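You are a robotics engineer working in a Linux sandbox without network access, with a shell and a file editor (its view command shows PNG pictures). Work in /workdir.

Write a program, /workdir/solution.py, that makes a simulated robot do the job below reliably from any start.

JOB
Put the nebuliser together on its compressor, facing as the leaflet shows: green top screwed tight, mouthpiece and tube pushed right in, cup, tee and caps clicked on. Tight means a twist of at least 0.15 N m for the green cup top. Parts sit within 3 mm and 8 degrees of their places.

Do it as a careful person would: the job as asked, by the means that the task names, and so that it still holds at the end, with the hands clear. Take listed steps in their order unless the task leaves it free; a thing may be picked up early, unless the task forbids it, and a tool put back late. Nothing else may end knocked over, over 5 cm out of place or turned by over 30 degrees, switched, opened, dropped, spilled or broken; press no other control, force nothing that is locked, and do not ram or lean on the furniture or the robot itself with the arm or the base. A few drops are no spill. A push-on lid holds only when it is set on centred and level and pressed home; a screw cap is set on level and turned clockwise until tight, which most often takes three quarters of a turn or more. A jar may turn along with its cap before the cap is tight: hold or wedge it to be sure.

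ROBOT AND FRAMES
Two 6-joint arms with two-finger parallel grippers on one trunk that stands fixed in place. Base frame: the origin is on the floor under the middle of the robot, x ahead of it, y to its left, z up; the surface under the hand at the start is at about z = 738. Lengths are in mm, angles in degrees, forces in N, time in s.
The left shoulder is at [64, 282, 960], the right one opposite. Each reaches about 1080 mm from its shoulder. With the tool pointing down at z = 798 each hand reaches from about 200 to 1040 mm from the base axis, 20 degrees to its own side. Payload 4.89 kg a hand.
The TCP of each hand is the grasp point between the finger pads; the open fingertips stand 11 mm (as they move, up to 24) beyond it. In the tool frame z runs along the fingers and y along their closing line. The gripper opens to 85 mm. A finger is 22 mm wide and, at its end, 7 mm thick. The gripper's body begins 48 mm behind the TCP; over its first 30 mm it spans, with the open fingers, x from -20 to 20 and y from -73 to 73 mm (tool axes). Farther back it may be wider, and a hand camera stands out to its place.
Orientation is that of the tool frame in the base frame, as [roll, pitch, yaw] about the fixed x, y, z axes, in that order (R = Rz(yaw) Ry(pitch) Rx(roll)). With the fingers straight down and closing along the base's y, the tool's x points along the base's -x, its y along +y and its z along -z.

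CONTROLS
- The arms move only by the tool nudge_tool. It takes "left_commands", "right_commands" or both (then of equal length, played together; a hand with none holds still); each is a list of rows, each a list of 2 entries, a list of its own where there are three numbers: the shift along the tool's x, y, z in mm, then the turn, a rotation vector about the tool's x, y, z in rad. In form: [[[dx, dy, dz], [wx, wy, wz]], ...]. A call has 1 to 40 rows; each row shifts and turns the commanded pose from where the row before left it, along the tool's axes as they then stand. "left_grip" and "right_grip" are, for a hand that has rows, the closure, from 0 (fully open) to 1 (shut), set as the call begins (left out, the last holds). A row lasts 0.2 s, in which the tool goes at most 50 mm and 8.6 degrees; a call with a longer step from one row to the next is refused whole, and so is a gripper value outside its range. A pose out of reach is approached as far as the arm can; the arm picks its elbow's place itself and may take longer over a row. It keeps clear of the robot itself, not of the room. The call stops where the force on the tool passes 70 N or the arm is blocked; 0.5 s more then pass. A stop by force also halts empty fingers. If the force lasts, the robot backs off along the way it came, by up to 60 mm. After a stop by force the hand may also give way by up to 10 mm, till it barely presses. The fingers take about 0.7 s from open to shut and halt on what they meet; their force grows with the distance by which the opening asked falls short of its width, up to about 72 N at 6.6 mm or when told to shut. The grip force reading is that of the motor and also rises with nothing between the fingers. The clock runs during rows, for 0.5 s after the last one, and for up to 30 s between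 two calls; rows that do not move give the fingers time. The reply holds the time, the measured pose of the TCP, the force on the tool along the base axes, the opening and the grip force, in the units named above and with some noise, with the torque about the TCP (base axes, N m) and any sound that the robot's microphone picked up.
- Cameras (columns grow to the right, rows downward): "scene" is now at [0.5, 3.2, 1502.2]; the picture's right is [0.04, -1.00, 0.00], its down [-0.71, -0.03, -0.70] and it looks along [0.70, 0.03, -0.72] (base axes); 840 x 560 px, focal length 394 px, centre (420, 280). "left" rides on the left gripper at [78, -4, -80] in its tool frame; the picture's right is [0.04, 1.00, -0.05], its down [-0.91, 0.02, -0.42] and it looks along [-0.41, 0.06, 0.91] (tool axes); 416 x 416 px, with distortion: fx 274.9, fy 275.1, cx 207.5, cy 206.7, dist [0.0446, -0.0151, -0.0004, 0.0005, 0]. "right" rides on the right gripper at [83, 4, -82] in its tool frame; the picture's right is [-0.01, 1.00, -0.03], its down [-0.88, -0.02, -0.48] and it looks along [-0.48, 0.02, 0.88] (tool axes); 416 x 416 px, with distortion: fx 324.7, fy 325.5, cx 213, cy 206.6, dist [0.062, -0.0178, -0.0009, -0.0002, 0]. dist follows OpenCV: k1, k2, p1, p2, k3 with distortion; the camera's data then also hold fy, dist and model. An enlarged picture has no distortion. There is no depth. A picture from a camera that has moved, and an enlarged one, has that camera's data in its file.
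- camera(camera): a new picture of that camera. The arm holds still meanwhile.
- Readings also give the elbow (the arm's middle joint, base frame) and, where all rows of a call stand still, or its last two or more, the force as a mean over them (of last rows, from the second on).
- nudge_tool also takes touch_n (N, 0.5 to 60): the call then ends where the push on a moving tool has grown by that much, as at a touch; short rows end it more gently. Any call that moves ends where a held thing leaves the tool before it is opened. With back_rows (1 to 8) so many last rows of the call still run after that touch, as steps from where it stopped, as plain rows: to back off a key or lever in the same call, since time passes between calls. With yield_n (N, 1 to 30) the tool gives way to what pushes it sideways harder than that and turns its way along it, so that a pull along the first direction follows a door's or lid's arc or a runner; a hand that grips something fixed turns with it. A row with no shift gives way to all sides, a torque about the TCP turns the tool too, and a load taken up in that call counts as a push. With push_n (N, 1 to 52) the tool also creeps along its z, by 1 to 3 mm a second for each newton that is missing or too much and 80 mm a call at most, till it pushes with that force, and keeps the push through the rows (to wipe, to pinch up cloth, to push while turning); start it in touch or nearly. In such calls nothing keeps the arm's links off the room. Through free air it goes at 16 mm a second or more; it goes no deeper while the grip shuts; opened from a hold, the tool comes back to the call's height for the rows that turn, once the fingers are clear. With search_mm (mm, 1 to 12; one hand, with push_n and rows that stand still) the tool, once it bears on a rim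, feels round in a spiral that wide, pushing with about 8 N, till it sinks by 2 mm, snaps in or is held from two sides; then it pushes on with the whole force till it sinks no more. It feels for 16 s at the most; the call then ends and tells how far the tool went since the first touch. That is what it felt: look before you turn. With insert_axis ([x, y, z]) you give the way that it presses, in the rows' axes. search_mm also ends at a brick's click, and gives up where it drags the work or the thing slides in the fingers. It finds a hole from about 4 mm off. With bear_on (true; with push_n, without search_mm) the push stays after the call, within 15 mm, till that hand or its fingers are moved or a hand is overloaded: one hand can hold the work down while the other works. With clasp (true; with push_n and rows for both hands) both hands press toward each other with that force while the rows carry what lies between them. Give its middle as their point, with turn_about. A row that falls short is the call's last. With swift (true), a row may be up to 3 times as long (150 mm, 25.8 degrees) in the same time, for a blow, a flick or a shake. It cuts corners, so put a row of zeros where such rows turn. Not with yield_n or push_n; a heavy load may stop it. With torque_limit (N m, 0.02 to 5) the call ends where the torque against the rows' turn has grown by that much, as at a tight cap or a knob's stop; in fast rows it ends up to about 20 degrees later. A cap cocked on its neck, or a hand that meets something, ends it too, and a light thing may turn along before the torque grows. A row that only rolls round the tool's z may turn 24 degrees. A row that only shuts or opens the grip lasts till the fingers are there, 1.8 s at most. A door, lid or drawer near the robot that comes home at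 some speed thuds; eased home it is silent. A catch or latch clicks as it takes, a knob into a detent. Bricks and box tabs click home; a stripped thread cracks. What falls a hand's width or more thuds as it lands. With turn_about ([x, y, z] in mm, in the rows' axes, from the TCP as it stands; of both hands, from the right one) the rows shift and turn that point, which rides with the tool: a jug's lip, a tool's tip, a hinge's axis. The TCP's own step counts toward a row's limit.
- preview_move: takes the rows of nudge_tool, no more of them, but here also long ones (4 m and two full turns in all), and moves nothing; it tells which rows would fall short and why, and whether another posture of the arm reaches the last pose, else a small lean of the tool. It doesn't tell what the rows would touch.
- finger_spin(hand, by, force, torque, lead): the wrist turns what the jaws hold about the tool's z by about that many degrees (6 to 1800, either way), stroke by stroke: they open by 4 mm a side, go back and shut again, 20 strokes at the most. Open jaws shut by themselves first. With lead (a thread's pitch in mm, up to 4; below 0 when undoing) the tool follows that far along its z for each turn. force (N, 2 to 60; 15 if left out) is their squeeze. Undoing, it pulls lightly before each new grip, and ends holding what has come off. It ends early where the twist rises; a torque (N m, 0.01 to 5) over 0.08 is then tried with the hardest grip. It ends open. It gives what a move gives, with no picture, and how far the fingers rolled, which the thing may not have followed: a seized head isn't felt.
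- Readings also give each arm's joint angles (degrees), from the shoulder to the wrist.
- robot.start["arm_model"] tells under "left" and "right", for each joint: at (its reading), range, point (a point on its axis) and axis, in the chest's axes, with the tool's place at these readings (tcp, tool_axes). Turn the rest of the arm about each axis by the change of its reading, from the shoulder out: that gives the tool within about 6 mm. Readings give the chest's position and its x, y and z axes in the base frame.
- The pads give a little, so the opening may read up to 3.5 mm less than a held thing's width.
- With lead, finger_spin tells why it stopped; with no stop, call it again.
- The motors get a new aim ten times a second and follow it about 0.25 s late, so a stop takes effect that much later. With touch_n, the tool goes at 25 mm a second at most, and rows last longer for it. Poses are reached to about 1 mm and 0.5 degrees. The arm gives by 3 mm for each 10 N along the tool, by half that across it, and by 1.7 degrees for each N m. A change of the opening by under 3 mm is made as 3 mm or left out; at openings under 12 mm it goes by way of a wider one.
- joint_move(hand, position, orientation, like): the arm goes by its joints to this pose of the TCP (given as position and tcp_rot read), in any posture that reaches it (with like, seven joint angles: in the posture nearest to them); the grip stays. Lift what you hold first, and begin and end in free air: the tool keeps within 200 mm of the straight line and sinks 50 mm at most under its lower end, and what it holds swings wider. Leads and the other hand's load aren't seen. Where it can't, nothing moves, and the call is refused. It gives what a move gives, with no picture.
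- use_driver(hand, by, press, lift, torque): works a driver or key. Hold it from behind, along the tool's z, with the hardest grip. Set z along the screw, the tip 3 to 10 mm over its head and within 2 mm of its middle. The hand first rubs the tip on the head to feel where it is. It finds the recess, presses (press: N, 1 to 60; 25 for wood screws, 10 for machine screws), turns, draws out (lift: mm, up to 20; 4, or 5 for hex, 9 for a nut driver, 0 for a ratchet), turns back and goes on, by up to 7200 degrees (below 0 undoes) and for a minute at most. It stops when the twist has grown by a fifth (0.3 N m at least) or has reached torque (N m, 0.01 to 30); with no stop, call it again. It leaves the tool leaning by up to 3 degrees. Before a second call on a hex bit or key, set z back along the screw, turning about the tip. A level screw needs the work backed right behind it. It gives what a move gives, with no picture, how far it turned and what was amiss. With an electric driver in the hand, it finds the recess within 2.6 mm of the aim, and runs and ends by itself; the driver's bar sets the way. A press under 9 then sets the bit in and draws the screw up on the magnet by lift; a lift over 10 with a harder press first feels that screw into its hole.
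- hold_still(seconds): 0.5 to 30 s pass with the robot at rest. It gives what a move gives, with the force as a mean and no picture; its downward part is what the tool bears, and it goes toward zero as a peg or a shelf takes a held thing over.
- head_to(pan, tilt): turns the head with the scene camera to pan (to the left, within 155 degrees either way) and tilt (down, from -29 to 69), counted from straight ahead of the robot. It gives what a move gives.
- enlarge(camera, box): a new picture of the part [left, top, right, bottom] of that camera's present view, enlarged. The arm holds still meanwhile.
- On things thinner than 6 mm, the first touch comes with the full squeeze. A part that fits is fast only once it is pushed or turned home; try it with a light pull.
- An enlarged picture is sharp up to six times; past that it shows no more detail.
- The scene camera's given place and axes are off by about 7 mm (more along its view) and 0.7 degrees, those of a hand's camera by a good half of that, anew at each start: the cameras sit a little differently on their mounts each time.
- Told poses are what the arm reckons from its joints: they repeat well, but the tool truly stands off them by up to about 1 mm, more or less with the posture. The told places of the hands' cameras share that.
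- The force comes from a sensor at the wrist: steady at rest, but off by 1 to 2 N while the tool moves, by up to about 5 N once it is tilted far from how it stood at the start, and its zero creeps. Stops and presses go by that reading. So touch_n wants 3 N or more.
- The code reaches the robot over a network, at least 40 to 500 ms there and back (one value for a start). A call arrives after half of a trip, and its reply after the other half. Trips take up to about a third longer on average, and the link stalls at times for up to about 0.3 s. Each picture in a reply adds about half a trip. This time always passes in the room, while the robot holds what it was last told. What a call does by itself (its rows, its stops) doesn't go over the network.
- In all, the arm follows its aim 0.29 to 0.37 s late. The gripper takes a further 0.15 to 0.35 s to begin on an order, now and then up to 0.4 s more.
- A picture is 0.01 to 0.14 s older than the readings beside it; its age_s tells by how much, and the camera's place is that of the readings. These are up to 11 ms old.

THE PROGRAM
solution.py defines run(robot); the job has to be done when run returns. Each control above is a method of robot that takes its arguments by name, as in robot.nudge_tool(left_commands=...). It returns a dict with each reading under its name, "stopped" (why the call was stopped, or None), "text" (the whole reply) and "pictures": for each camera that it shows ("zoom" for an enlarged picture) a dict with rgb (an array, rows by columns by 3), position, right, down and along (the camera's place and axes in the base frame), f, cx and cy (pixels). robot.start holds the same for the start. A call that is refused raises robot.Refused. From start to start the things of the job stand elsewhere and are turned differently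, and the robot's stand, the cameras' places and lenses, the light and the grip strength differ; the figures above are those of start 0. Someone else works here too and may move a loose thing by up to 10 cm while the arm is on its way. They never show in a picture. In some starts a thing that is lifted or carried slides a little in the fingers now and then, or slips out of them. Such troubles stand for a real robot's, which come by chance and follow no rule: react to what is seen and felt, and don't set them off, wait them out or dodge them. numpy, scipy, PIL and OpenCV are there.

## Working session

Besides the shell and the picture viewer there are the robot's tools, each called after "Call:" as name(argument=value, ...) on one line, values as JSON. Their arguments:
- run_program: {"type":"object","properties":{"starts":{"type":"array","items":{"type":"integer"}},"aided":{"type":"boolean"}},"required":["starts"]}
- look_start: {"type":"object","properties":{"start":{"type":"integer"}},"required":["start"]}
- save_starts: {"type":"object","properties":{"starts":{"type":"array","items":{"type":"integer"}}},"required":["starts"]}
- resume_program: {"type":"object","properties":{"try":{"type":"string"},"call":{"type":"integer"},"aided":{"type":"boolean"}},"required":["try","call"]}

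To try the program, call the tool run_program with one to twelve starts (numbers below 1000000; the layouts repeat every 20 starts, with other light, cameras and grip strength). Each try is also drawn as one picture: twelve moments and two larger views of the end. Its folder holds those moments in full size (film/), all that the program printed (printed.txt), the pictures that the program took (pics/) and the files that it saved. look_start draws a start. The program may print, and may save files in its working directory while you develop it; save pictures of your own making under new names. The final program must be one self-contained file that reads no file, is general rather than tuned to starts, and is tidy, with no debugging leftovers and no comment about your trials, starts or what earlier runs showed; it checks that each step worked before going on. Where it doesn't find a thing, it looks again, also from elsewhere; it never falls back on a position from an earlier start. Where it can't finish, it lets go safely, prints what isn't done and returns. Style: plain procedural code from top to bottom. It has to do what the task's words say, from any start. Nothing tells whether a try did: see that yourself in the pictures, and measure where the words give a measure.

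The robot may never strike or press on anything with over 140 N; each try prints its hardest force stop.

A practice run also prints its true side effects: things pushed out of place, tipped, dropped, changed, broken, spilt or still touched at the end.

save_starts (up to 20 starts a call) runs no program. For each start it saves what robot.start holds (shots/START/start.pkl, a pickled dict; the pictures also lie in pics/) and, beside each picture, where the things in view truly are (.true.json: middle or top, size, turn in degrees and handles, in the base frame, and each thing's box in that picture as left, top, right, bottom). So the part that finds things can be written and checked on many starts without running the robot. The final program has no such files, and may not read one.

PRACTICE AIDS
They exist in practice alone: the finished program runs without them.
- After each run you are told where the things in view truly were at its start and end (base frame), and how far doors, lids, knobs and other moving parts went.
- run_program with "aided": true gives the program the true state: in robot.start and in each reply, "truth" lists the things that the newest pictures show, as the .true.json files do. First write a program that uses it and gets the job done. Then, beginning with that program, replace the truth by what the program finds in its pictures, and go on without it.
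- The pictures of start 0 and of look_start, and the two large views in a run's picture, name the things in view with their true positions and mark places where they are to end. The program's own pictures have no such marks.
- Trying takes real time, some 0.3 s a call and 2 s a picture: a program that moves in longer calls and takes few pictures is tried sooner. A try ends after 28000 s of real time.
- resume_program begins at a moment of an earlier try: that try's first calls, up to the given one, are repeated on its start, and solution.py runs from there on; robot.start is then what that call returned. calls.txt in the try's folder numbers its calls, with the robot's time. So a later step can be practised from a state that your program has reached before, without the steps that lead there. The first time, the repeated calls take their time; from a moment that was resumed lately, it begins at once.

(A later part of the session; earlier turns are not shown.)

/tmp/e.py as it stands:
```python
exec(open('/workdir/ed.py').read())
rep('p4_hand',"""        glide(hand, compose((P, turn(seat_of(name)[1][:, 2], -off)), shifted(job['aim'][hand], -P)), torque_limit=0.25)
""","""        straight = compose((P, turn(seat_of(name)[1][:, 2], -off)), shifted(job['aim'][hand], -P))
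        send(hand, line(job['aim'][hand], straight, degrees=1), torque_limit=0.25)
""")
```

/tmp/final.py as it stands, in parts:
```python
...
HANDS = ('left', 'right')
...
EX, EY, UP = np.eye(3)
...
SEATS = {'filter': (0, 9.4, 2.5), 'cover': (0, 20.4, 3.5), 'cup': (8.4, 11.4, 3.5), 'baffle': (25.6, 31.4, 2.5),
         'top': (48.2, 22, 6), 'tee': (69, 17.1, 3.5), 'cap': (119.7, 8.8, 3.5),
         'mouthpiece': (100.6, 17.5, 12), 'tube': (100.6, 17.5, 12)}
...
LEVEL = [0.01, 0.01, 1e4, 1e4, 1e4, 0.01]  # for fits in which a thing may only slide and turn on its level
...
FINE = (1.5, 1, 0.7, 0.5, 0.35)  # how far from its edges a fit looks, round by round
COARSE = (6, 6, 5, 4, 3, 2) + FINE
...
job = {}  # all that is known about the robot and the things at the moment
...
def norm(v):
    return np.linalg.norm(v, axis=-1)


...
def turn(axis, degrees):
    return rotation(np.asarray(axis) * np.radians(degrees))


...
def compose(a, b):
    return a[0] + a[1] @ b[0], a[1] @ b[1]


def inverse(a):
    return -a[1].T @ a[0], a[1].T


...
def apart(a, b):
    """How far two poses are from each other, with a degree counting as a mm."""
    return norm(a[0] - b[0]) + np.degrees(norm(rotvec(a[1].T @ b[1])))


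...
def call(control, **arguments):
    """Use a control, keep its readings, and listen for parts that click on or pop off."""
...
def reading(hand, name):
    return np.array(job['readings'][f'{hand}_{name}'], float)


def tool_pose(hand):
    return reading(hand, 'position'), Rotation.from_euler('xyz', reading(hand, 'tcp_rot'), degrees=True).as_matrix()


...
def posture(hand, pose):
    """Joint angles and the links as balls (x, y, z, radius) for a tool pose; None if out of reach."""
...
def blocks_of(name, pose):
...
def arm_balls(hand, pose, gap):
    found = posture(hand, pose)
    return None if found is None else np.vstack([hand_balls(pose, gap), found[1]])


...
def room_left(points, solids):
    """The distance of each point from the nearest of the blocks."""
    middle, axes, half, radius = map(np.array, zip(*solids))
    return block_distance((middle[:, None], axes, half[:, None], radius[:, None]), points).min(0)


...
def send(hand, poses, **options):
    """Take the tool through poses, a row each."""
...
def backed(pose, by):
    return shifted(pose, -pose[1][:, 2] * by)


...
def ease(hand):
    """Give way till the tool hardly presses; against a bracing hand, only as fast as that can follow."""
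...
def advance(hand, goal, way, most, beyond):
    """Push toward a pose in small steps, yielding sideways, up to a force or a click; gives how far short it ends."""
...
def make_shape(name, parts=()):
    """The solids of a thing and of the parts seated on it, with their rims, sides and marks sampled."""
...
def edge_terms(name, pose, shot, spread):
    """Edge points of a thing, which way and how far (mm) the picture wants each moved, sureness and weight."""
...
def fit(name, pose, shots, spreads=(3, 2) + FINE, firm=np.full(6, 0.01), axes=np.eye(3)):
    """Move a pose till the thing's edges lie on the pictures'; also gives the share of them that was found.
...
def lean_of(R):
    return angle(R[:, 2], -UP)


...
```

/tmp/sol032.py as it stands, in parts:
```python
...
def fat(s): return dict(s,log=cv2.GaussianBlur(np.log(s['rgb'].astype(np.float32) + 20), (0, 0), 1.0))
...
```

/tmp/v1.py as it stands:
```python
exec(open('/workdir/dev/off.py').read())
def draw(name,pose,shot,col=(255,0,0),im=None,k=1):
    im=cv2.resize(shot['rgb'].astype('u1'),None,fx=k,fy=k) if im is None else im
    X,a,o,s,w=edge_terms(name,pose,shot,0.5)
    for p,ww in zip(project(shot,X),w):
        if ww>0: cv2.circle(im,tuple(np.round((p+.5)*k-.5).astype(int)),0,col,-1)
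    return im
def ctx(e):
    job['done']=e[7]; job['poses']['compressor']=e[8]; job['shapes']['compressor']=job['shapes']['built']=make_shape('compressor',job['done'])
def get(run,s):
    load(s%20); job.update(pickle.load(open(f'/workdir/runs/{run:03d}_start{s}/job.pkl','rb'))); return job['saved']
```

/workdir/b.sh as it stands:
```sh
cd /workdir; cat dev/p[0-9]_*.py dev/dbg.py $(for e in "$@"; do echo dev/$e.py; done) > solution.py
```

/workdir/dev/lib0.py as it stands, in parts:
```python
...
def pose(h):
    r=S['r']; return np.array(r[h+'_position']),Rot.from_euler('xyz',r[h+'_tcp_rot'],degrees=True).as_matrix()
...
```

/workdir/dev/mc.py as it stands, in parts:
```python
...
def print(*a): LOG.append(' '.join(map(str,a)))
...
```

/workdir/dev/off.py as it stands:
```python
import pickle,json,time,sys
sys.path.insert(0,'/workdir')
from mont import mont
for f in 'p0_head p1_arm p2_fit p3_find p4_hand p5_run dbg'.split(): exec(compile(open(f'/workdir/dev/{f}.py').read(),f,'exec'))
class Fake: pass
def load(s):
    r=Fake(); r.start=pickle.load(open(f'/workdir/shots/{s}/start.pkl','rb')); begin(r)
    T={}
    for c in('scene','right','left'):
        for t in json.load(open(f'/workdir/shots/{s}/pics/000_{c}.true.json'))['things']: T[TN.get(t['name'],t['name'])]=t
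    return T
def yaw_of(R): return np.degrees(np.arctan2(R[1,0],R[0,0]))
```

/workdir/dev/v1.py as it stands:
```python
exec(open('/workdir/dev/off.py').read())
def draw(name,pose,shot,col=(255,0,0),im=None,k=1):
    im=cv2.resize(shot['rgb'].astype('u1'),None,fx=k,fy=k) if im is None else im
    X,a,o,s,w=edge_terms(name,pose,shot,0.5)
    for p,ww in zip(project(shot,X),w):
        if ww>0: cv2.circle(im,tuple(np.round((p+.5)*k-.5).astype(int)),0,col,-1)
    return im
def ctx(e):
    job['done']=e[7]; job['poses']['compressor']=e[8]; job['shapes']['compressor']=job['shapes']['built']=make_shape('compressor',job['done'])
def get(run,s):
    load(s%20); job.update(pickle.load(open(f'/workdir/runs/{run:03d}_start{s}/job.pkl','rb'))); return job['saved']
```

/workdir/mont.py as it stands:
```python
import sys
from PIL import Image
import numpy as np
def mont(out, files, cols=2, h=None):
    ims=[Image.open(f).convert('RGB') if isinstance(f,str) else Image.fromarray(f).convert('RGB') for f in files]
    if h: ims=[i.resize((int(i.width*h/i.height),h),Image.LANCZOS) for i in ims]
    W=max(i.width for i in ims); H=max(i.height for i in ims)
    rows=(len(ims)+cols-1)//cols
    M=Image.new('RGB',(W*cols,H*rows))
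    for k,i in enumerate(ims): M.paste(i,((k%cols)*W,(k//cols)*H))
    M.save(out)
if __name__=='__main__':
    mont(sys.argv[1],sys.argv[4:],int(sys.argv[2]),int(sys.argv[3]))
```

View /workdir/runs/037_start315/film.png

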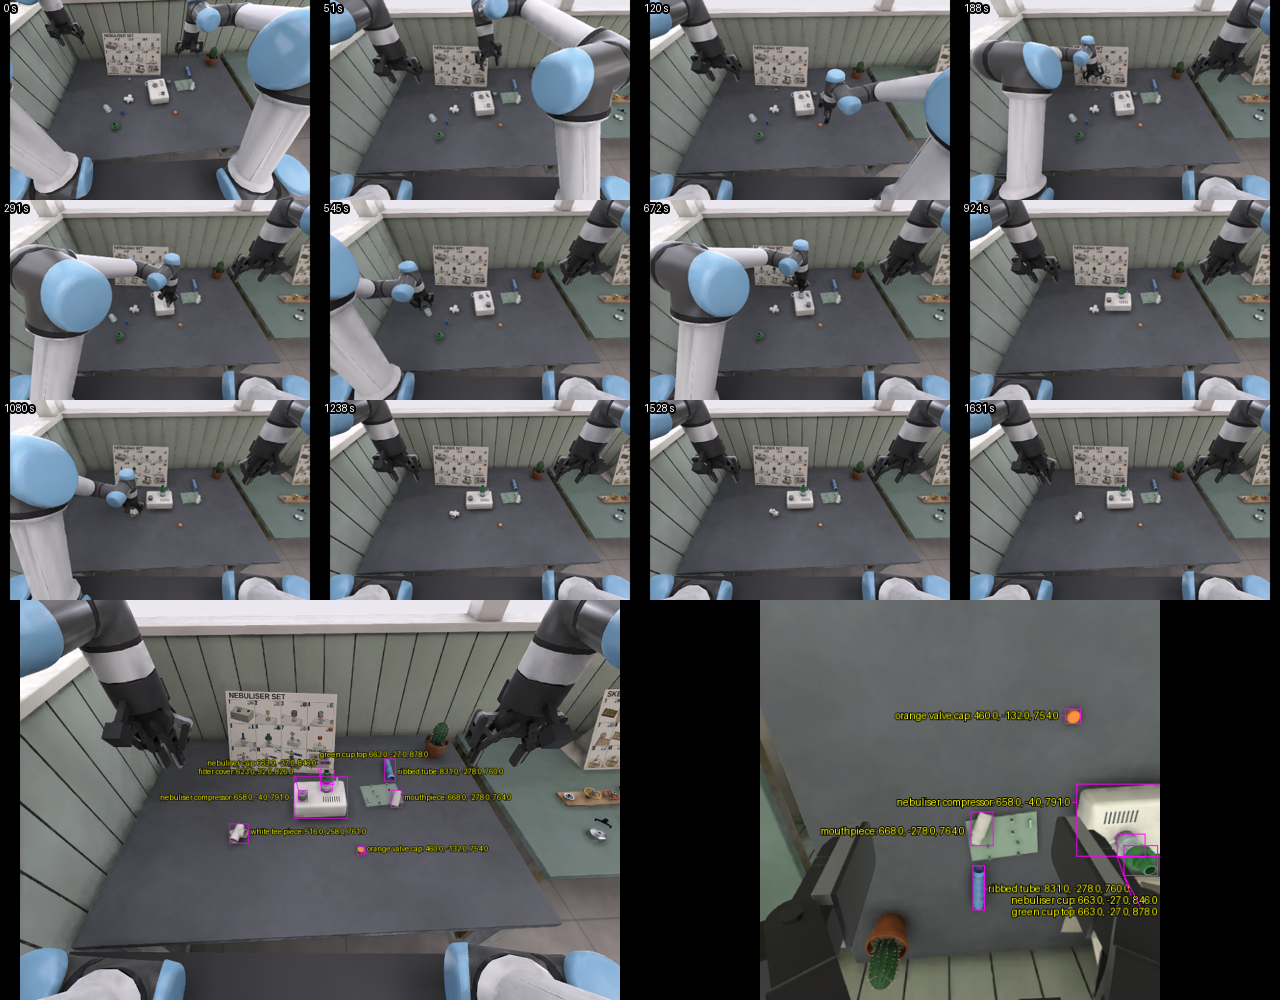

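```bash
cd /workdir && python mont.py /tmp/m.png 6 250 $(for n in 616 721 726 735 745 774 784 790 801 834 844 849 871 876 897 915 928 959 990 1000 1005 1028 1033 1058 1089 1097 1102 1128 1141 1151 1156 1158 1163 1184 1255 1265; do echo runs/037_start315/pics/${n}_zoom.png; done); sed -n '565,672p' runs/037_start315/calls.txt | awk '{printf "%s:%s%s ",$1,$2,($4=="nudge_tool"?"":"("$4")")}'
```

```text
565:717.5 566:717.7(enlarge) 567:720.0 568:721.2 569:722.3 570:723.4 571:724.5 572:726.0 573:727.1 574:728.2 575:729.4 576:730.6 577:731.7 578:732.8 579:734.0 580:735.1 581:736.3 582:737.5 583:738.6 584:739.7 585:740.9 586:742.0 587:743.1 588:744.3 589:745.5 590:749.3 591:753.0 592:756.8 593:757.9 594:759.4 595:762.5 596:765.0 597:768.7 598:772.5 599:776.2 600:779.9 601:783.7 602:787.4 603:788.5 604:789.6 605:790.8 606:792.3 607:795.4 608:797.6 609:801.4 610:805.1 611:808.9 612:812.6 613:816.4 614:820.1 615:821.2 616:822.4 617:823.9 618:827.0 619:829.4 620:833.1 621:835.9 622:837.4 623:839.0 624:840.5 625:842.0 626:843.6 627:845.1 628:846.7 629:848.2 630:849.7 631:851.3 632:852.9 633:854.3 634:855.8 635:857.4 636:858.9 637:860.5 638:862.0 639:863.5 640:865.1 641:866.6 642:868.2 643:869.8 644:871.3 645:876.3 646:877.8 647:879.4 648:880.9 649:882.5 650:884.0 651:885.6 652:887.2 653:888.7 654:890.3 655:891.8 656:893.4 657:899.2 658:900.7 659:902.2 660:903.3 661:904.9 662:906.9 663:907.2(preview_move) 664:907.5(preview_move) 665:908.8 666:909.9 667:910.2(enlarge) 668:910.7(preview_move) 669:911.0(preview_move) 670:914.4 671:915.5 672:915.8(enlarge) 
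```

View /tmp/m.png

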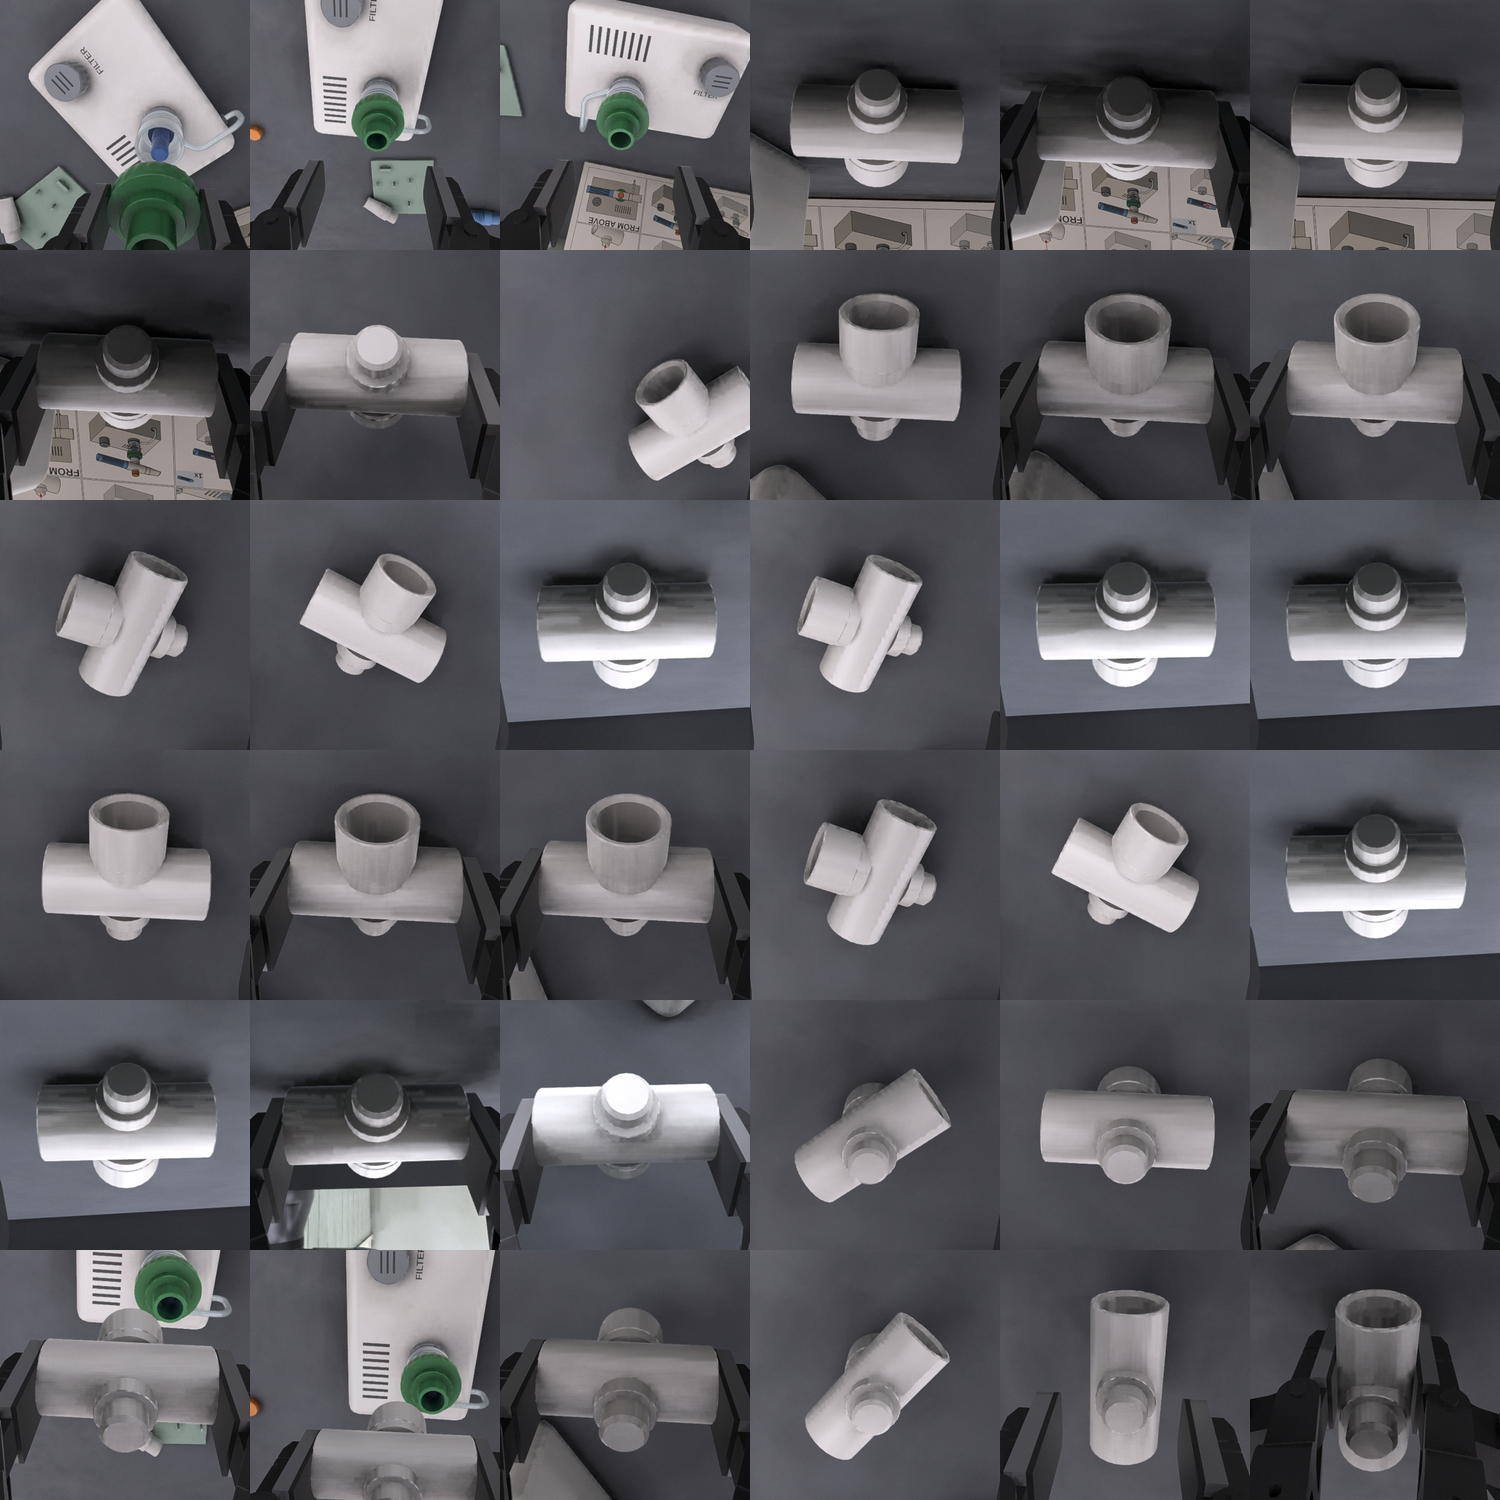

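```bash
cd /workdir; cat > dev/e26.py <<'E'

def run(robot):
    job.update({'robot':robot,'clicks due':0,'tare':{},'held':dict.fromkeys(HANDS),'bracing':{}})
    call('hold_still',seconds=.5); job['aim']={h:tool_pose(h) for h in HANDS}
    h='left'
    def show(tag,r=None): print(tag,tool_pose(h)[0],'yaw %.1f'%reading(h,'tcp_rot')[2],'F',reading(h,'wrist_force'),'T',reading(h,'wrist_torque'),'gap',reading(h,'finger_gap'),reading(h,'finger_force'),r and r['stopped'] and r['stopped'][:70])
    job['tare'][h]=np.zeros(3),np.zeros(3)
    show('start')
    for k in range(3):
        for i in range(3):
            r=ROLL(h,30,2.5,push_n=7,torque_limit=0.2); show('stroke',r)
            if r['stopped'] or k: break
        for i in range(11 if k==0 else 4):
            ROLL(h,1,1); show('  deg')
def ROLL(hand, degrees, step, **options):
    P, R = job['aim'][hand]
    angles = np.linspace(0, degrees, int(abs(degrees) / step) + 1)[1:]
    return send(hand, [(P, R @ turn(UP, a)) for a in angles] + [(P, R @ turn(UP, degrees))] * 2, **options)
E
sh b.sh e26
```

```text
(no output)
```

Call:
resume_program(try="037_start315", call=619)

```text
start 315: the program ran to its end; ended at 878 s after 24 calls; force stops 0; side effects: nb top is still touched; picture: runs/038_start315/film.png
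truly, at the start (base frame, mm): nebuliser compressor middle [618.0, -19.0, 791.0], turned -173.0 degrees; felt filter middle [765.0, 177.0, 758.0], turned -111.0 degrees; blue jet baffle middle [468.0, 196.0, 769.0], turned -157.0 degrees; mouthpiece middle [668.0, -278.0, 764.0], turned -21.0 degrees; ribbed tube middle [831.0, -278.0, 760.0], turned -179.0 degrees; filter cover middle [722.0, -114.0, 759.0], turned 19.0 degrees; nebuliser cup middle [504.0, 294.0, 766.0], turned 41.0 degrees; green cup top middle [382.0, 226.0, 766.0], turned -40.0 degrees; white tee piece middle [576.0, 165.0, 761.0], turned -104.0 degrees; orange valve cap middle [460.0, -132.0, 754.0], turned 95.0 degrees; drying rack middle [700.0, -231.0, 756.0], turned -82.0 degrees
truly, at the end (base frame, mm): nebuliser compressor middle [631.0, 6.0, 791.0], turned 108.0 degrees; felt filter middle [581.0, 50.0, 824.0], turned 151.0 degrees; mouthpiece middle [668.0, -278.0, 764.0], turned -21.0 degrees; ribbed tube middle [831.0, -278.0, 760.0], turned -179.0 degrees; filter cover middle [581.0, 51.0, 826.0], turned -70.0 degrees; nebuliser cup middle [642.0, -15.0, 846.0], turned 7.0 degrees; green cup top middle [642.0, -15.0, 878.0], turned 95.0 degrees; white tee piece middle [576.0, 165.0, 761.0], turned -104.0 degrees; orange valve cap middle [460.0, -132.0, 754.0], turned 95.0 degrees; drying rack middle [700.0, -231.0, 756.0], turned -82.0 degrees; nebuliser leaflet middle [916.0, 142.0, 878.0], turned -93.0 degrees
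 [640.7 -13.  883.1] yaw -172.4 F [0.6 0.8 0.4] T [-0.01  0.03 -0.09] gap 42.9 32.5 stopped in row 10 (left hand): the torque grew by the amount asked; th
  deg [640.7 -13.  883.1] yaw -173.1 F [0.7 0.4 0. ] T [-0.03  0.09  0.19] gap 42.9 33.1 None
  deg [640.7 -13.  883.1] yaw -174.0 F [-0.1  0.2  0. ] T [-0.02 -0.03  0.16] gap 42.9 33.1 None
  deg [640.8 -13.1 883.1] yaw -175.0 F [0.8 0.  0.1] T [-0.05  0.08  0.22] gap 42.9 32.9 None
  deg [640.8 -13.1 883.1] yaw -176.0 F [0.6 0.3 0.4] T [-0.08  0.05  0.21] gap 42.9 32.8 None
  deg [640.8 -13.1 883.1] yaw -176.9 F [0.1 0.3 0.2] T [-0.08 -0.02  0.23] gap 42.9 32.5 None
  deg [640.9 -13.2 883.1] yaw -178.0 F [0.1 0.2 0.6] T [-0.05  0.    0.21] gap 43.2 32.2 None
  deg [640.9 -13.3 883.1] yaw -179.0 F [0.3 0.1 0.8] T [-0.04  0.01  0.21] gap 43.2 33.4 None
  deg [640.9 -13.3 883.1] yaw -179.8 F [ 0.2 -0.2  0.4] T [0.   0.   0.23] gap 43.2 32.7 None
  deg [641.  -13.3 883.1] yaw 178.9 F [0.3 0.2 0.1] T [-0.08 -0.01  0.22] gap 43.2 33.3 None
  deg [641.  -13.4 883.1] yaw 178.2 F [0.1 0.  0.4] T [-0.01  0.    0.22] gap 42.9 33.0 None
  deg [641.  -13.4 883.1] yaw 177.0 F [0.3 0.  1. ] T [-0.03  0.03  0.22] gap 42.9 32.6 None
   ! 15 stopped in row 14 (left hand): the torque grew by the amount asked; the commanded pose is now the measured one
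stroke [641.3 -13.1 883. ] yaw 147.6 F [0.1 0.1 1.2] T [-0.03 -0.01  0.06] gap 43.2 33.5 stopped in row 14 (left hand): the torque grew by the amount asked; th
  deg [641.3 -13.1 883. ] yaw 146.9 F [0.2 0.1 0.7] T [-0.03  0.03  0.22] gap 43.2 33.1 None
  deg [641.3 -13.2 883. ] yaw 146.1 F [0.  0.3 0.4] T [-0.07 -0.01  0.21] gap 43.2 33.1 None
  deg [641.3 -13.2 883. ] yaw 144.8 F [-0.1  0.4  0.4] T [-0.05  0.    0.09] gap 43.2 33.6 None
  deg [641.2 -13.3 883. ] yaw 144.1 F [0.  0.  0.5] T [-0.02 -0.01  0.22] gap 43.2 32.7 None
   ! 20 stopped in row 14 (left hand): the torque grew by the amount asked; the commanded pose is now the measured one
stroke [641.7 -13.9 883. ] yaw 114.2 F [ 0.3 -0.1  0.8] T [0.01 0.03 0.09] gap 42.9 32.8 stopped in row 14 (left hand): the torque grew by the amount asked; th
  deg [641.6 -13.9 883. ] yaw 113.5 F [-0.2  0.   0.1] T [-0.01  0.01  0.21] gap 42.9 33.2 None
  deg [641.6 -13.9 883. ] yaw 112.5 F [ 0.1 -0.3  0.6] T [0.05 0.04 0.21] gap 42.9 33.2 None
  deg [641.5 -14.  883. ] yaw 111.2 F [0.  0.1 0.3] T [-0.04  0.02  0.21] gap 42.9 32.5 None
  deg [641.5 -14.  883. ] yaw 110.5 F [-0.5  0.4  0.1] T [-0.07 -0.06  0.18] gap 42.9 32.8 None
```

```bash
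cd /workdir; cat > /tmp/v42.py <<'E'
exec(open('/workdir/dev/v1.py').read())
get(34,810015)
m=json.load(open('/workdir/runs/037_start315/pics/000_left.json')); print({k:v for k,v in m.items() if k not in('dist',)})
for n in (735,745,774,784,790,834,844,849,897,928,959,990,1000,1005,1058,1089,1097,1102,1255,1265):
    d=json.load(open(f'/workdir/runs/037_start315/pics/{n}_zoom.json'))
    cam=np.array(d['position']),np.array([d[k] for k in('right','down','along')]).T
    tool=compose(cam,inverse(job['mount']['left']))
    comp=blocks_of('compressor',(np.array([642,-15,job['table']+70*job['scale']]),turn(UP,95)))
    out=[]
    for b in (0,-25,-50):
        balls=arm_balls('left',backed(tool,b),70)
        if balls is None: out.append(None); continue
        out.append((round((room_left(balls[:,:3],comp)-balls[:,3]).min()),round((balls[:,2]-balls[:,3]).min()-job['table'])))
    print(n,tool[0].round(),tool[1][:,2].round(2),'lean %.0f'%lean_of(tool[1]),out,posture('left',tool) and posture('left',tool)[0].round())
E
python /tmp/v42.py;  sed -n '676,850p' runs/037_start315/calls.txt | grep -v preview | awk '{printf "%s:%s%s ",$1,$2,($4=="nudge_tool"?"":"("substr($4,1,3)")")}'
cat > dev/e26.py <<'E'

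def run(robot):
    job.update({'robot':robot,'clicks due':0,'tare':{},'held':dict.fromkeys(HANDS),'bracing':{}})
    call('hold_still',seconds=.5); job['aim']={h:tool_pose(h) for h in HANDS}
    h='left'
    def show(tag,r=None): print(tag,'z %.1f'%tool_pose(h)[0][2],'yaw %.1f'%reading(h,'tcp_rot')[2],'F',reading(h,'wrist_force'),'T',reading(h,'wrist_torque')[2],bool(r and r['stopped']))
    job['tare'][h]=np.zeros(3),np.zeros(3)
    show('start')
    def test(F,n):
        advance(h,tool_pose(h),-UP,F,5); T=[]
        for i in range(n): ROLL(h,1,1); T.append(float(reading(h,'wrist_torque')[2]))
        show('push %d %s'%(F,T))
    test(20,4); ease(h)
    for i in range(3):
        r=ROLL(h,30,2.5,push_n=15,torque_limit=0.2); show('stroke',r)
        if r['stopped']: break
    for F in (6,13,20): test(F,6)
    ease(h); show('eased')
def ROLL(hand, degrees, step, **options):
    P, R = job['aim'][hand]
    angles = np.linspace(0, degrees, int(abs(degrees) / step) + 1)[1:]
    return send(hand, [(P, R @ turn(UP, a)) for a in angles] + [(P, R @ turn(UP, degrees))] * 2, **options)
E
sh b.sh e26; grep -h "roll 30" runs/036_start27[026]/log.txt | awk '{printf "%s/%s ",$4,$NF}'
```

```text
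{'position': [568.4, 388.0, 1201.1], 'right': [-0.0293, 0.9984, -0.0495], 'down': [0.9077, 0.0473, 0.4169], 'along': [0.4187, -0.0326, -0.9076], 'f': 289.6, 'cx': 209.9, 'cy': 210.6, 'fy': 289.5, 'model': 'radial', 'age_s': 0.033}
735 [537. 179. 802.] [ 0.67 -0.12 -0.74] lean 43 [(47, 34), (37, 16), (28, -3)] [ 13.  36. 139. 218.  92.  -1.]
745 [570. 171. 768.] [ 0.66 -0.11 -0.74] lean 42 [(26, 0), (14, -18), (8, -37)] [ 13.  43. 133. 218.  92.  -0.]
774 [570. 171. 805.] [ 0.66 -0.13 -0.74] lean 42 [(29, 37), (15, 19), (8, 0)] [ 13.  36. 134. 212.  91.  -1.]
784 [605. 163. 769.] [ 0.67 -0.12 -0.74] lean 43 [(5, 1), (-1, -17), (-5, -35)] [ 13.  44. 128. 214.  92.  -1.]
790 [550. 162. 817.] [-0.81  0.26 -0.53] lean 58 [(7, 50), (2, 37), (2, 24)] [15. 54. 63. 59. 92.  0.]
834 [581. 147. 821.] [ 0.    0.05 -1.  ] lean 3 [(15, 55), (12, 30), (8, 5)] [ 16.  28. 106. 133.  93. -24.]
844 [580. 147. 772.] [ 0.01  0.05 -1.  ] lean 3 [(7, 6), (6, -19), (2, -44)] [ 16.  33. 108. 141.  93. -24.]
849 [543. 164. 809.] [-0.03  0.05 -1.  ] lean 3 [(28, 42), (21, 17), (16, -8)] [ 15.  25. 113. 135.  92.   5.]
897 [578. 149. 819.] [-0.74 -0.   -0.67] lean 48 [None, None, None] None
928 [578. 149. 819.] [-0.75  0.   -0.66] lean 49 [None, None, None] None
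959 [577. 149. 819.] [-0.75 -0.   -0.67] lean 48 [None, None, None] None
990 [542. 162. 823.] [-0.03  0.05 -1.  ] lean 3 [(31, 56), (24, 31), (18, 6)] [ 15.  23. 112. 134.  92.   5.]
1000 [542. 163. 773.] [-0.02  0.05 -1.  ] lean 3 [(17, 6), (16, -18), (16, -43)] [ 15.  29. 114. 142.  92.   5.]
1005 [543. 164. 810.] [-0.03  0.06 -1.  ] lean 4 [(28, 43), (21, 18), (17, -7)] [ 15.  25. 113. 135.  93.   5.]
1058 [576. 149. 818.] [-0.75  0.   -0.66] lean 49 [None, None, None] None
1089 [576. 150. 819.] [-0.75  0.   -0.66] lean 48 [None, None, None] None
1097 [543. 156. 783.] [-0.75 -0.   -0.66] lean 48 [None, None, None] None
1102 [520. 172. 812.] [ 0.52 -0.6  -0.6 ] lean 53 [(72, 44), (52, 29), (34, 14)] [ -6.  39. 145. 221.  49. 143.]
1255 [543. 159. 825.] [ 0.05  0.01 -1.  ] lean 3 [(36, 59), (31, 34), (25, 9)] [  15.   22.  116.  141.   91. -102.]
1265 [544. 159. 774.] [ 0.05  0.01 -1.  ] lean 3 [(24, 8), (21, -17), (21, -42)] [  15.   28.  117.  148.   91. -102.]
676:923.7 678:926.8 679:927.9 680:928.2(enl) 681:930.0 682:933.0 683:934.1 684:935.2 685:936.4 686:937.6 687:938.7 688:940.3 689:941.4 690:941.7(enl) 691:944.0 694:947.7 695:948.0(cam) 696:948.5(enl) 697:948.9(enl) 698:949.4(enl) 699:949.8(enl) 700:950.3(enl) 701:950.7(enl) 704:960.6 705:961.7 706:962.0(enl) 709:966.1 710:967.2 711:967.5(enl) 714:973.4 715:975.0 717:978.3 718:979.5 719:979.8(enl) 720:981.5 721:984.5 722:985.6 723:986.7 724:987.9 725:989.1 726:990.2 727:991.7 728:992.8 729:993.2(enl) 730:995.3 732:999.2 733:1000.4 734:1000.6(enl) 735:1003.0 736:1004.5 737:1005.6 738:1006.8 739:1008.3 740:1010.3 743:1014.1 744:1015.2 745:1015.5(enl) 748:1019.5 749:1020.7 750:1021.0(enl) 753:1025.7 754:1026.0(cam) 755:1026.4(enl) 756:1026.9(enl) 757:1027.3(enl) 758:1027.7(enl) 759:1028.1(enl) 760:1028.6(enl) 763:1037.9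 764:1039.0 765:1039.3(enl) 768:1043.4 769:1044.5 770:1044.8(enl) 773:1050.3 774:1052.7 776:1055.9 777:1057.0 778:1057.3(enl) 779:1059.0 780:1061.9 781:1063.1 782:1064.2 783:1065.3 784:1066.5 785:1067.6 786:1069.3 787:1070.5 788:1070.8(enl) 789:1072.9 791:1074.9 792:1076.0 793:1076.3(enl) 794:1078.7 795:1080.2 796:1081.4 797:1082.6 798:1083.7 799:1084.8 800:1086.0 801:1087.1 802:1088.2 803:1089.4 804:1090.5 805:1091.6 806:1092.7 807:1093.9 808:1095.5 809:1097.4 812:1100.8 813:1102.0 814:1102.3(enl) 817:1106.5 818:1107.6 819:1108.0(enl) 822:1113.0 823:1114.3 825:1117.7 828:1121.2 829:1121.5(cam) 830:1122.0(enl) 831:1122.4(enl) 832:1122.8(enl) 833:1123.2(enl) 834:1123.7(enl) 835:1124.2(enl) 836:1128.8 838:1135.1 839:1136.3 840:1136.5(enl) 841:1138.2 842:1139.9 843:1141.0 846:1147.5 847:1147.9(cam) 848:1148.4(enl) 849:1148.8(enl) 850:1149.2(enl) 0.02/6.4] 0.01/5.5] 0.01/4.9] 0.00/5.4] 0.00/7.7] 0.01/5.8] 0.00/6.2] 0.00/6.1] 0.01/5.9] 0.00/5.5] 0.00/8.2] 0.01/6.4] 0.01/6.] 0.01/] 0.01/5.7] 0.01/5.7] 0.02/] 0.01/6.8] -0.12/0.1] 0.05/6.6] 0.04/8.7] 0.05/8.5] 0.05/7.5] 0.03/6.3] 0.04/7.9] 0.03/7.9] 0.03/7.9] 0.04/7.9] 0.02/7.3] 0.04/8.8] 0.04/7.2] 0.05/8.9] 0.05/8.6] 0.04/7.2] 0.05/7.4] 0.05/] 0.06/] 0.04/6.6] 0.04/6.7] -0.14/1.4] 0.02/6.9] 0.02/6.8] 0.02/5.1] 0.02/7.8] 0.01/5.5] 0.02/6.8] 0.01/] -0.01/7.6] 0.02/6.8] 0.01/6.8] 0.02/6.8] 0.00/6.6] 0.02/] 0.03/5.8] -0.14/1.5] 
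```

Call:
resume_program(try="037_start315", call=619)

```text
start 315: the program ran to its end; ended at 894 s after 44 calls; force stops 0; side effects: nb top is still touched; picture: runs/039_start315/film.png
truly, at the start (base frame, mm): nebuliser compressor middle [618.0, -19.0, 791.0], turned -173.0 degrees; felt filter middle [765.0, 177.0, 758.0], turned -111.0 degrees; blue jet baffle middle [468.0, 196.0, 769.0], turned -157.0 degrees; mouthpiece middle [668.0, -278.0, 764.0], turned -21.0 degrees; ribbed tube middle [831.0, -278.0, 760.0], turned -179.0 degrees; filter cover middle [722.0, -114.0, 759.0], turned 19.0 degrees; nebuliser cup middle [504.0, 294.0, 766.0], turned 41.0 degrees; green cup top middle [382.0, 226.0, 766.0], turned -40.0 degrees; white tee piece middle [576.0, 165.0, 761.0], turned -104.0 degrees; orange valve cap middle [460.0, -132.0, 754.0], turned 95.0 degrees; drying rack middle [700.0, -231.0, 756.0], turned -82.0 degrees
truly, at the end (base frame, mm): nebuliser compressor middle [618.0, -14.0, 791.0], turned 174.0 degrees; mouthpiece middle [668.0, -278.0, 764.0], turned -21.0 degrees; ribbed tube middle [831.0, -278.0, 760.0], turned -179.0 degrees; filter cover middle [557.0, -41.0, 826.0], turned -4.0 degrees; nebuliser cup middle [641.0, -13.0, 846.0], turned 73.0 degrees; green cup top middle [641.0, -13.0, 878.0], turned 161.0 degrees; white tee piece middle [576.0, 165.0, 761.0], turned -104.0 degrees; orange valve cap middle [460.0, -132.0, 754.0], turned 95.0 degrees; drying rack middle [700.0, -231.0, 756.0], turned -82.0 degrees; nebuliser leaflet middle [916.0, 142.0, 878.0], turned -93.0 degrees
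start z 883.4 yaw -122.6 F [0.4 0.3 0.4] T 0.04 False
  adv 8 20 short 0.0 F 20.2 aside 0.6
push 20 [0.05, 0.05, 0.07, 0.05] z 883.1 yaw -126.5 F [-3.7  0.7 21. ] T 0.05 False
stroke z 882.7 yaw -156.2 F [-3.   3.  16.5] T 0.12 False
   ! 16 stopped in row 8 (left hand): the torque grew by the amount asked; the commanded pose is now the measured one
stroke z 882.5 yaw -171.5 F [ 1.1 -0.1  1.1] T -0.09 True
  adv 18 6 short 0.3 F 6.5 aside 1.5
push 6 [0.19, 0.31, 0.38, 0.39, 0.38, 0.35] z 882.5 yaw -176.6 F [1.8 0.2 6.3] T 0.35 False
  adv 26 13 short 0.0 F 13.2 aside 3.0
push 13 [0.58, 0.56, 0.53, 0.55, 0.57, 0.44] z 882.2 yaw 177.3 F [ 0.9 -1.3 12.5] T 0.44 False
  adv 35 20 short -0.1 F 20.5 aside 3.1
push 20 [0.5, 0.7, 0.54, 0.61, 0.66, 0.56] z 880.1 yaw 171.8 F [-0.4  2.  18.1] T 0.56 False
eased z 880.1 yaw 171.1 F [1.1 0.  0.7] T 0.18 False
```

```bash
cd /workdir; cat > /tmp/v42.py <<'E'
exec(open('/workdir/dev/v1.py').read())
get(34,810015); print(job['arm']['left'])
for n in (790,897,928,959,1058,1097):
    d=json.load(open(f'/workdir/runs/037_start315/pics/{n}_zoom.json'))
    cam=np.array(d['position']),np.array([d[k] for k in('right','down','along')]).T
    for h in HANDS:
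      tool=compose(cam,inverse(job['mount'][h]))
      for c in((642,-15),(663,-27)):
        comp=blocks_of('compressor',(np.array([*c,job['table']+70*job['scale']]),turn(UP,93)))
        out=[]
        for b in (0,-25,-50):
            balls=arm_balls(h,backed(tool,b),70)
            if balls is None: out.append(None); continue
            r=room_left(balls[:,:3],comp)-balls[:,3]
            out.append((round(r.min()),int(r.argmin()),round((room_left(balls[:,:3],[job['room']['leaflet']])-balls[:,3]).min())))
        print(n,h,round(d['f']),tool[0].round(),tool[1][:,2].round(2),out)
E
python /tmp/v42.py | cut -c1-200
cat > /tmp/v43.py <<'E'
exec(open('/workdir/dev/v1.py').read())
import glob,re,io,contextlib
res=[]
def outer(pose,shots):
    X,_,_,sure,w=map(np.concatenate,zip(*[edge_terms('compressor',pose,s,FINE[-1]) for s in shots]))
    w=w*(norm((X-pose[0])[:,:2])>30*job['scale'])
    return sure@w/(w.sum()+1e-6),w.sum()
for d in sorted(glob.glob('/workdir/runs/03[46]_*')):
    run,st=map(int,re.findall(r'(\d+)_start(\d+)',d)[0]); S=get(run,st); job['held']=dict.fromkeys(HANDS)
    F=[e for e in S if e[0]=='fit' and e[1]=='follow_compressor']
    for i in range(0,len(F),3):
        e=max(F[i:i+3],key=lambda e:e[4][1]); shots=[fat(s) for s in e[5]]
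        done=e[7]+([n for n in SEATS if n not in e[7]][:1] if len(shots)==2 else [])
        job['shapes']['compressor']=make_shape('compressor',done); P,R=e[4][0]
        o,w=outer((P,R),shots); bad=[]
        if run==36:
          for a in(12,25,90):
            with contextlib.redirect_stdout(io.StringIO()): p,sh=fit('compressor',(P,R@turn(UP,a)),shots,COARSE,LEVEL)
            if apart(p,(P,R))>3 and sh>.45: bad.append(outer(p,shots)[0])
        res.append((o,w,e[4][1],st,len(done),len(shots),max(bad+[0])))
print(len(res)); 
for r in sorted(res)[:14]: print(np.round(r,2))
print('wrong'); 
for r in sorted(res,key=lambda r:-r[-1])[:8]: print(np.round(r,2))
print('least weight',sorted(round(r[1]) for r in res)[:10])
E
timeout 550 python /tmp/v43.py
```

```text
{'base': array([ 60.1, 419.9, 960. ]), 'offset': np.float64(-133.99370000000002), 'upper': np.float64(424.9911899850571), 'fore': np.float64(391.97924689962866), 'wrist': np.float64(99.97973999999999)
       [ -95.,  112.],
       [   2.,  164.],
       [ -66.,  273.],
       [-170.,  170.],
       [-175.,  175.]])}
790 left 550 [550. 162. 817.] [-0.81  0.26 -0.53] [(7, 28, 109), (2, 29, 118), (2, 31, 128)]
790 left 550 [550. 162. 817.] [-0.81  0.26 -0.53] [(16, 29, 109), (16, 31, 118), (20, 31, 128)]
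790 right 550 [547. 156. 817.] [-0.85  0.17 -0.5 ] [(12, 27, 101), (8, 29, 111), (8, 31, 121)]
790 right 550 [547. 156. 817.] [-0.85  0.17 -0.5 ] [(21, 29, 101), (22, 31, 111), (22, 31, 121)]
897 left 733 [578. 149. 819.] [-0.74 -0.   -0.67] [None, None, None]
897 left 733 [578. 149. 819.] [-0.74 -0.   -0.67] [None, None, None]
897 right 733 [579. 156. 817.] [-0.71  0.09 -0.7 ] [(13, 8, 118), (3, 12, 124), (-4, 13, 134)]
897 right 733 [579. 156. 817.] [-0.71  0.09 -0.7 ] [(18, 35, 118), (16, 12, 124), (12, 13, 134)]
928 left 730 [578. 149. 819.] [-0.75  0.   -0.66] [None, None, None]
928 left 730 [578. 149. 819.] [-0.75  0.   -0.66] [None, None, None]
928 right 730 [579. 156. 817.] [-0.72  0.09 -0.69] [(13, 8, 116), (2, 12, 123), (-5, 13, 134)]
928 right 730 [579. 156. 817.] [-0.72  0.09 -0.69] [(17, 35, 116), (15, 13, 123), (11, 13, 134)]
959 left 729 [577. 149. 819.] [-0.75 -0.   -0.67] [None, None, None]
959 left 729 [577. 149. 819.] [-0.75 -0.   -0.67] [None, None, None]
959 right 729 [579. 156. 816.] [-0.71  0.09 -0.69] [(13, 8, 117), (2, 12, 124), (-5, 13, 134)]
959 right 729 [579. 156. 816.] [-0.71  0.09 -0.69] [(17, 35, 117), (15, 13, 124), (11, 13, 134)]
1058 left 727 [576. 149. 818.] [-0.75  0.   -0.66] [None, None, None]
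1058 left 727 [576. 149. 818.] [-0.75  0.   -0.66] [None, None, None]
1058 right 727 [577. 156. 816.] [-0.72  0.09 -0.69] [(12, 35, 117), (1, 12, 124), (-6, 13, 135)]
1058 right 727 [577. 156. 816.] [-0.72  0.09 -0.69] [(16, 35, 117), (14, 13, 124), (12, 13, 135)]
1097 left 541 [543. 156. 783.] [-0.75 -0.   -0.66] [None, None, None]
1097 left 541 [543. 156. 783.] [-0.75 -0.   -0.66] [None, None, None]
1097 right 541 [544. 162. 781.] [-0.72  0.09 -0.69] [(-5, 13, 132), (-3, 15, 146), (-1, 15, 151)]
1097 right 541 [544. 162. 781.] [-0.72  0.09 -0.69] [(11, 13, 132), (11, 15, 146), (23, 15, 151)]
```

```bash
cd /workdir && sed -i "s#glob.glob('/workdir/runs/03\[46\]_\*')#glob.glob('/workdir/runs/'+sys.argv[1]+'_*')#; s/if run==36:/if run==36 and len(done)>=3 and i%2:/" /tmp/v43.py && export OMP_NUM_THREADS=1 OPENBLAS_NUM_THREADS=1 && (timeout 1500 python /tmp/v43.py 034 > /tmp/a34.log 2>&1 & timeout 1500 python /tmp/v43.py 036 > /tmp/a36.log 2>&1; wait); head -16 /tmp/a34.log; tail -1 /tmp/a34.log; cat /tmp/a36.log
```

```text
231
[  0.55 994.7    0.58 256.     9.     2.     0.  ]
[  0.62 321.15   0.67 262.     8.     1.     0.  ]
[     0.63   1022.7       0.61 810009.        9.        2.        0.  ]
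[    0.65   286.85     0.63 70007.       6.       1.       0.  ]
[     0.66   1079.2       0.66 810014.        9.        2.        0.  ]
[     0.66    344.85      0.66 810014.        7.        1.        0.  ]
[    0.67   217.75     0.68 70001.       1.       1.       0.  ]
[    0.68   984.3      0.68 70012.       9.       2.       0.  ]
[    0.69   223.2      0.67 70007.       4.       1.       0.  ]
[   0.69  162.75    0.69 5018.      0.      1.      0.  ]
[     0.69    283.1       0.68 810014.        1.        1.        0.  ]
[    0.69   382.35     0.67 70012.       6.       1.       0.  ]
[   0.69 1346.9     0.69 5002.      9.      2.      0.  ]
[   0.69 1416.45    0.69  262.      9.      2.      0.  ]
wrong
least weight [151, 152, 163, 168, 201, 203, 208, 208, 208, 208]
231
[  0.61 162.4    0.61 277.     0.     1.     0.  ]
[  0.62 957.9    0.58 282.     8.     2.     0.  ]
[  0.63 907.95   0.62 270.     9.     2.     0.  ]
[  0.63 429.65   0.59 278.     6.     1.     0.  ]
[   0.64 1268.85    0.67  274.      9.      2.      0.  ]
[    0.64   986.05     0.63 61016.       9.       2.       0.  ]
[  0.65 201.75   0.67 281.     1.     1.     0.  ]
[  0.65 378.9    0.63 278.     8.     1.     0.  ]
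[  0.66 457.55   0.66 282.     1.     2.     0.  ]
[  0.66 644.05   0.6  278.     7.     2.     0.  ]
[   0.67 1282.3     0.64  282.      9.      2.      0.  ]
[  0.68 252.75   0.67 278.     0.     1.     0.  ]
[  0.68 194.75   0.7  274.     1.     1.     0.  ]
[  0.69 304.2    0.67 287.     6.     1.     0.  ]
wrong
[  0.75 850.35   0.72 281.     7.     2.     0.46]
[  0.75 805.     0.71 279.     7.     2.     0.42]
[  0.73 855.3    0.68 276.     6.     2.     0.41]
[  0.74 859.3    0.69 272.     7.     2.     0.41]
[  0.78 901.15   0.73 283.     7.     2.     0.4 ]
[  0.74 851.25   0.7  274.     7.     2.     0.39]
[  0.78 992.25   0.72 270.     6.     2.     0.39]
[    0.75   877.9      0.7  61016.       7.       2.       0.39]
least weight [122, 151, 156, 162, 177, 183, 193, 195, 196, 196]
```

```bash
cd /workdir && sed -i "s/w=w\*(norm((X-pose\[0\])\[:,:2\])>30\*job\['scale'\])/w=w*(norm((X-pose[0])[:,:2])>30)*((X-pose[0])[:,2]<35)/; s/\[:14\]/[:7]/" /tmp/v43.py && grep -n "w=w" /tmp/v43.py && export OMP_NUM_THREADS=1 OPENBLAS_NUM_THREADS=1 && (timeout 570 python /tmp/v43.py 034 > /tmp/a34.log 2>&1 & timeout 570 python /tmp/v43.py 036 > /tmp/a36.log 2>&1; wait); head -8 /tmp/a34.log; tail -1 /tmp/a34.log; cat /tmp/a36.log
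```

```text
6:    w=w*(norm((X-pose[0])[:,:2])>30)*((X-pose[0])[:,2]<35)
231
[    0.55   115.8      0.71 70007.       9.       2.       0.  ]
[    0.65   208.85     0.63 70007.       6.       1.       0.  ]
[  0.66 325.5    0.58 256.     9.     2.     0.  ]
[     0.66    275.7       0.66 810014.        9.        2.        0.  ]
[    0.67   217.75     0.68 70001.       1.       1.       0.  ]
[    0.69   223.2      0.67 70007.       4.       1.       0.  ]
[   0.69  162.75    0.69 5018.      0.      1.      0.  ]
least weight [116, 151, 152, 163, 168, 184, 201, 203, 208, 208]
231
[  0.43  21.     0.73 287.     8.     1.     0.  ]
[  0.55 510.55   0.67 274.     9.     2.     0.  ]
[  0.58 278.85   0.62 270.     9.     2.     0.  ]
[  0.58  96.75   0.73 287.     9.     2.     0.  ]
[  0.61 162.4    0.61 277.     0.     1.     0.  ]
[  0.65 201.75   0.67 281.     1.     1.     0.  ]
[  0.66 457.55   0.66 282.     1.     2.     0.  ]
wrong
[  0.77 567.4    0.72 281.     7.     2.     0.41]
[  0.77 574.15   0.71 279.     7.     2.     0.39]
[  0.85 286.3    0.75 282.     7.     1.     0.38]
[  0.78 753.05   0.7  277.     7.     2.     0.37]
[  0.78 675.65   0.73 283.     7.     2.     0.37]
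[  0.75 630.1    0.68 276.     6.     2.     0.37]
[  0.75 633.1    0.69 272.     7.     2.     0.36]
[    0.77   653.75     0.7  61016.       7.       2.       0.36]
least weight [21, 97, 122, 135, 151, 156, 162, 177, 183, 193]
```

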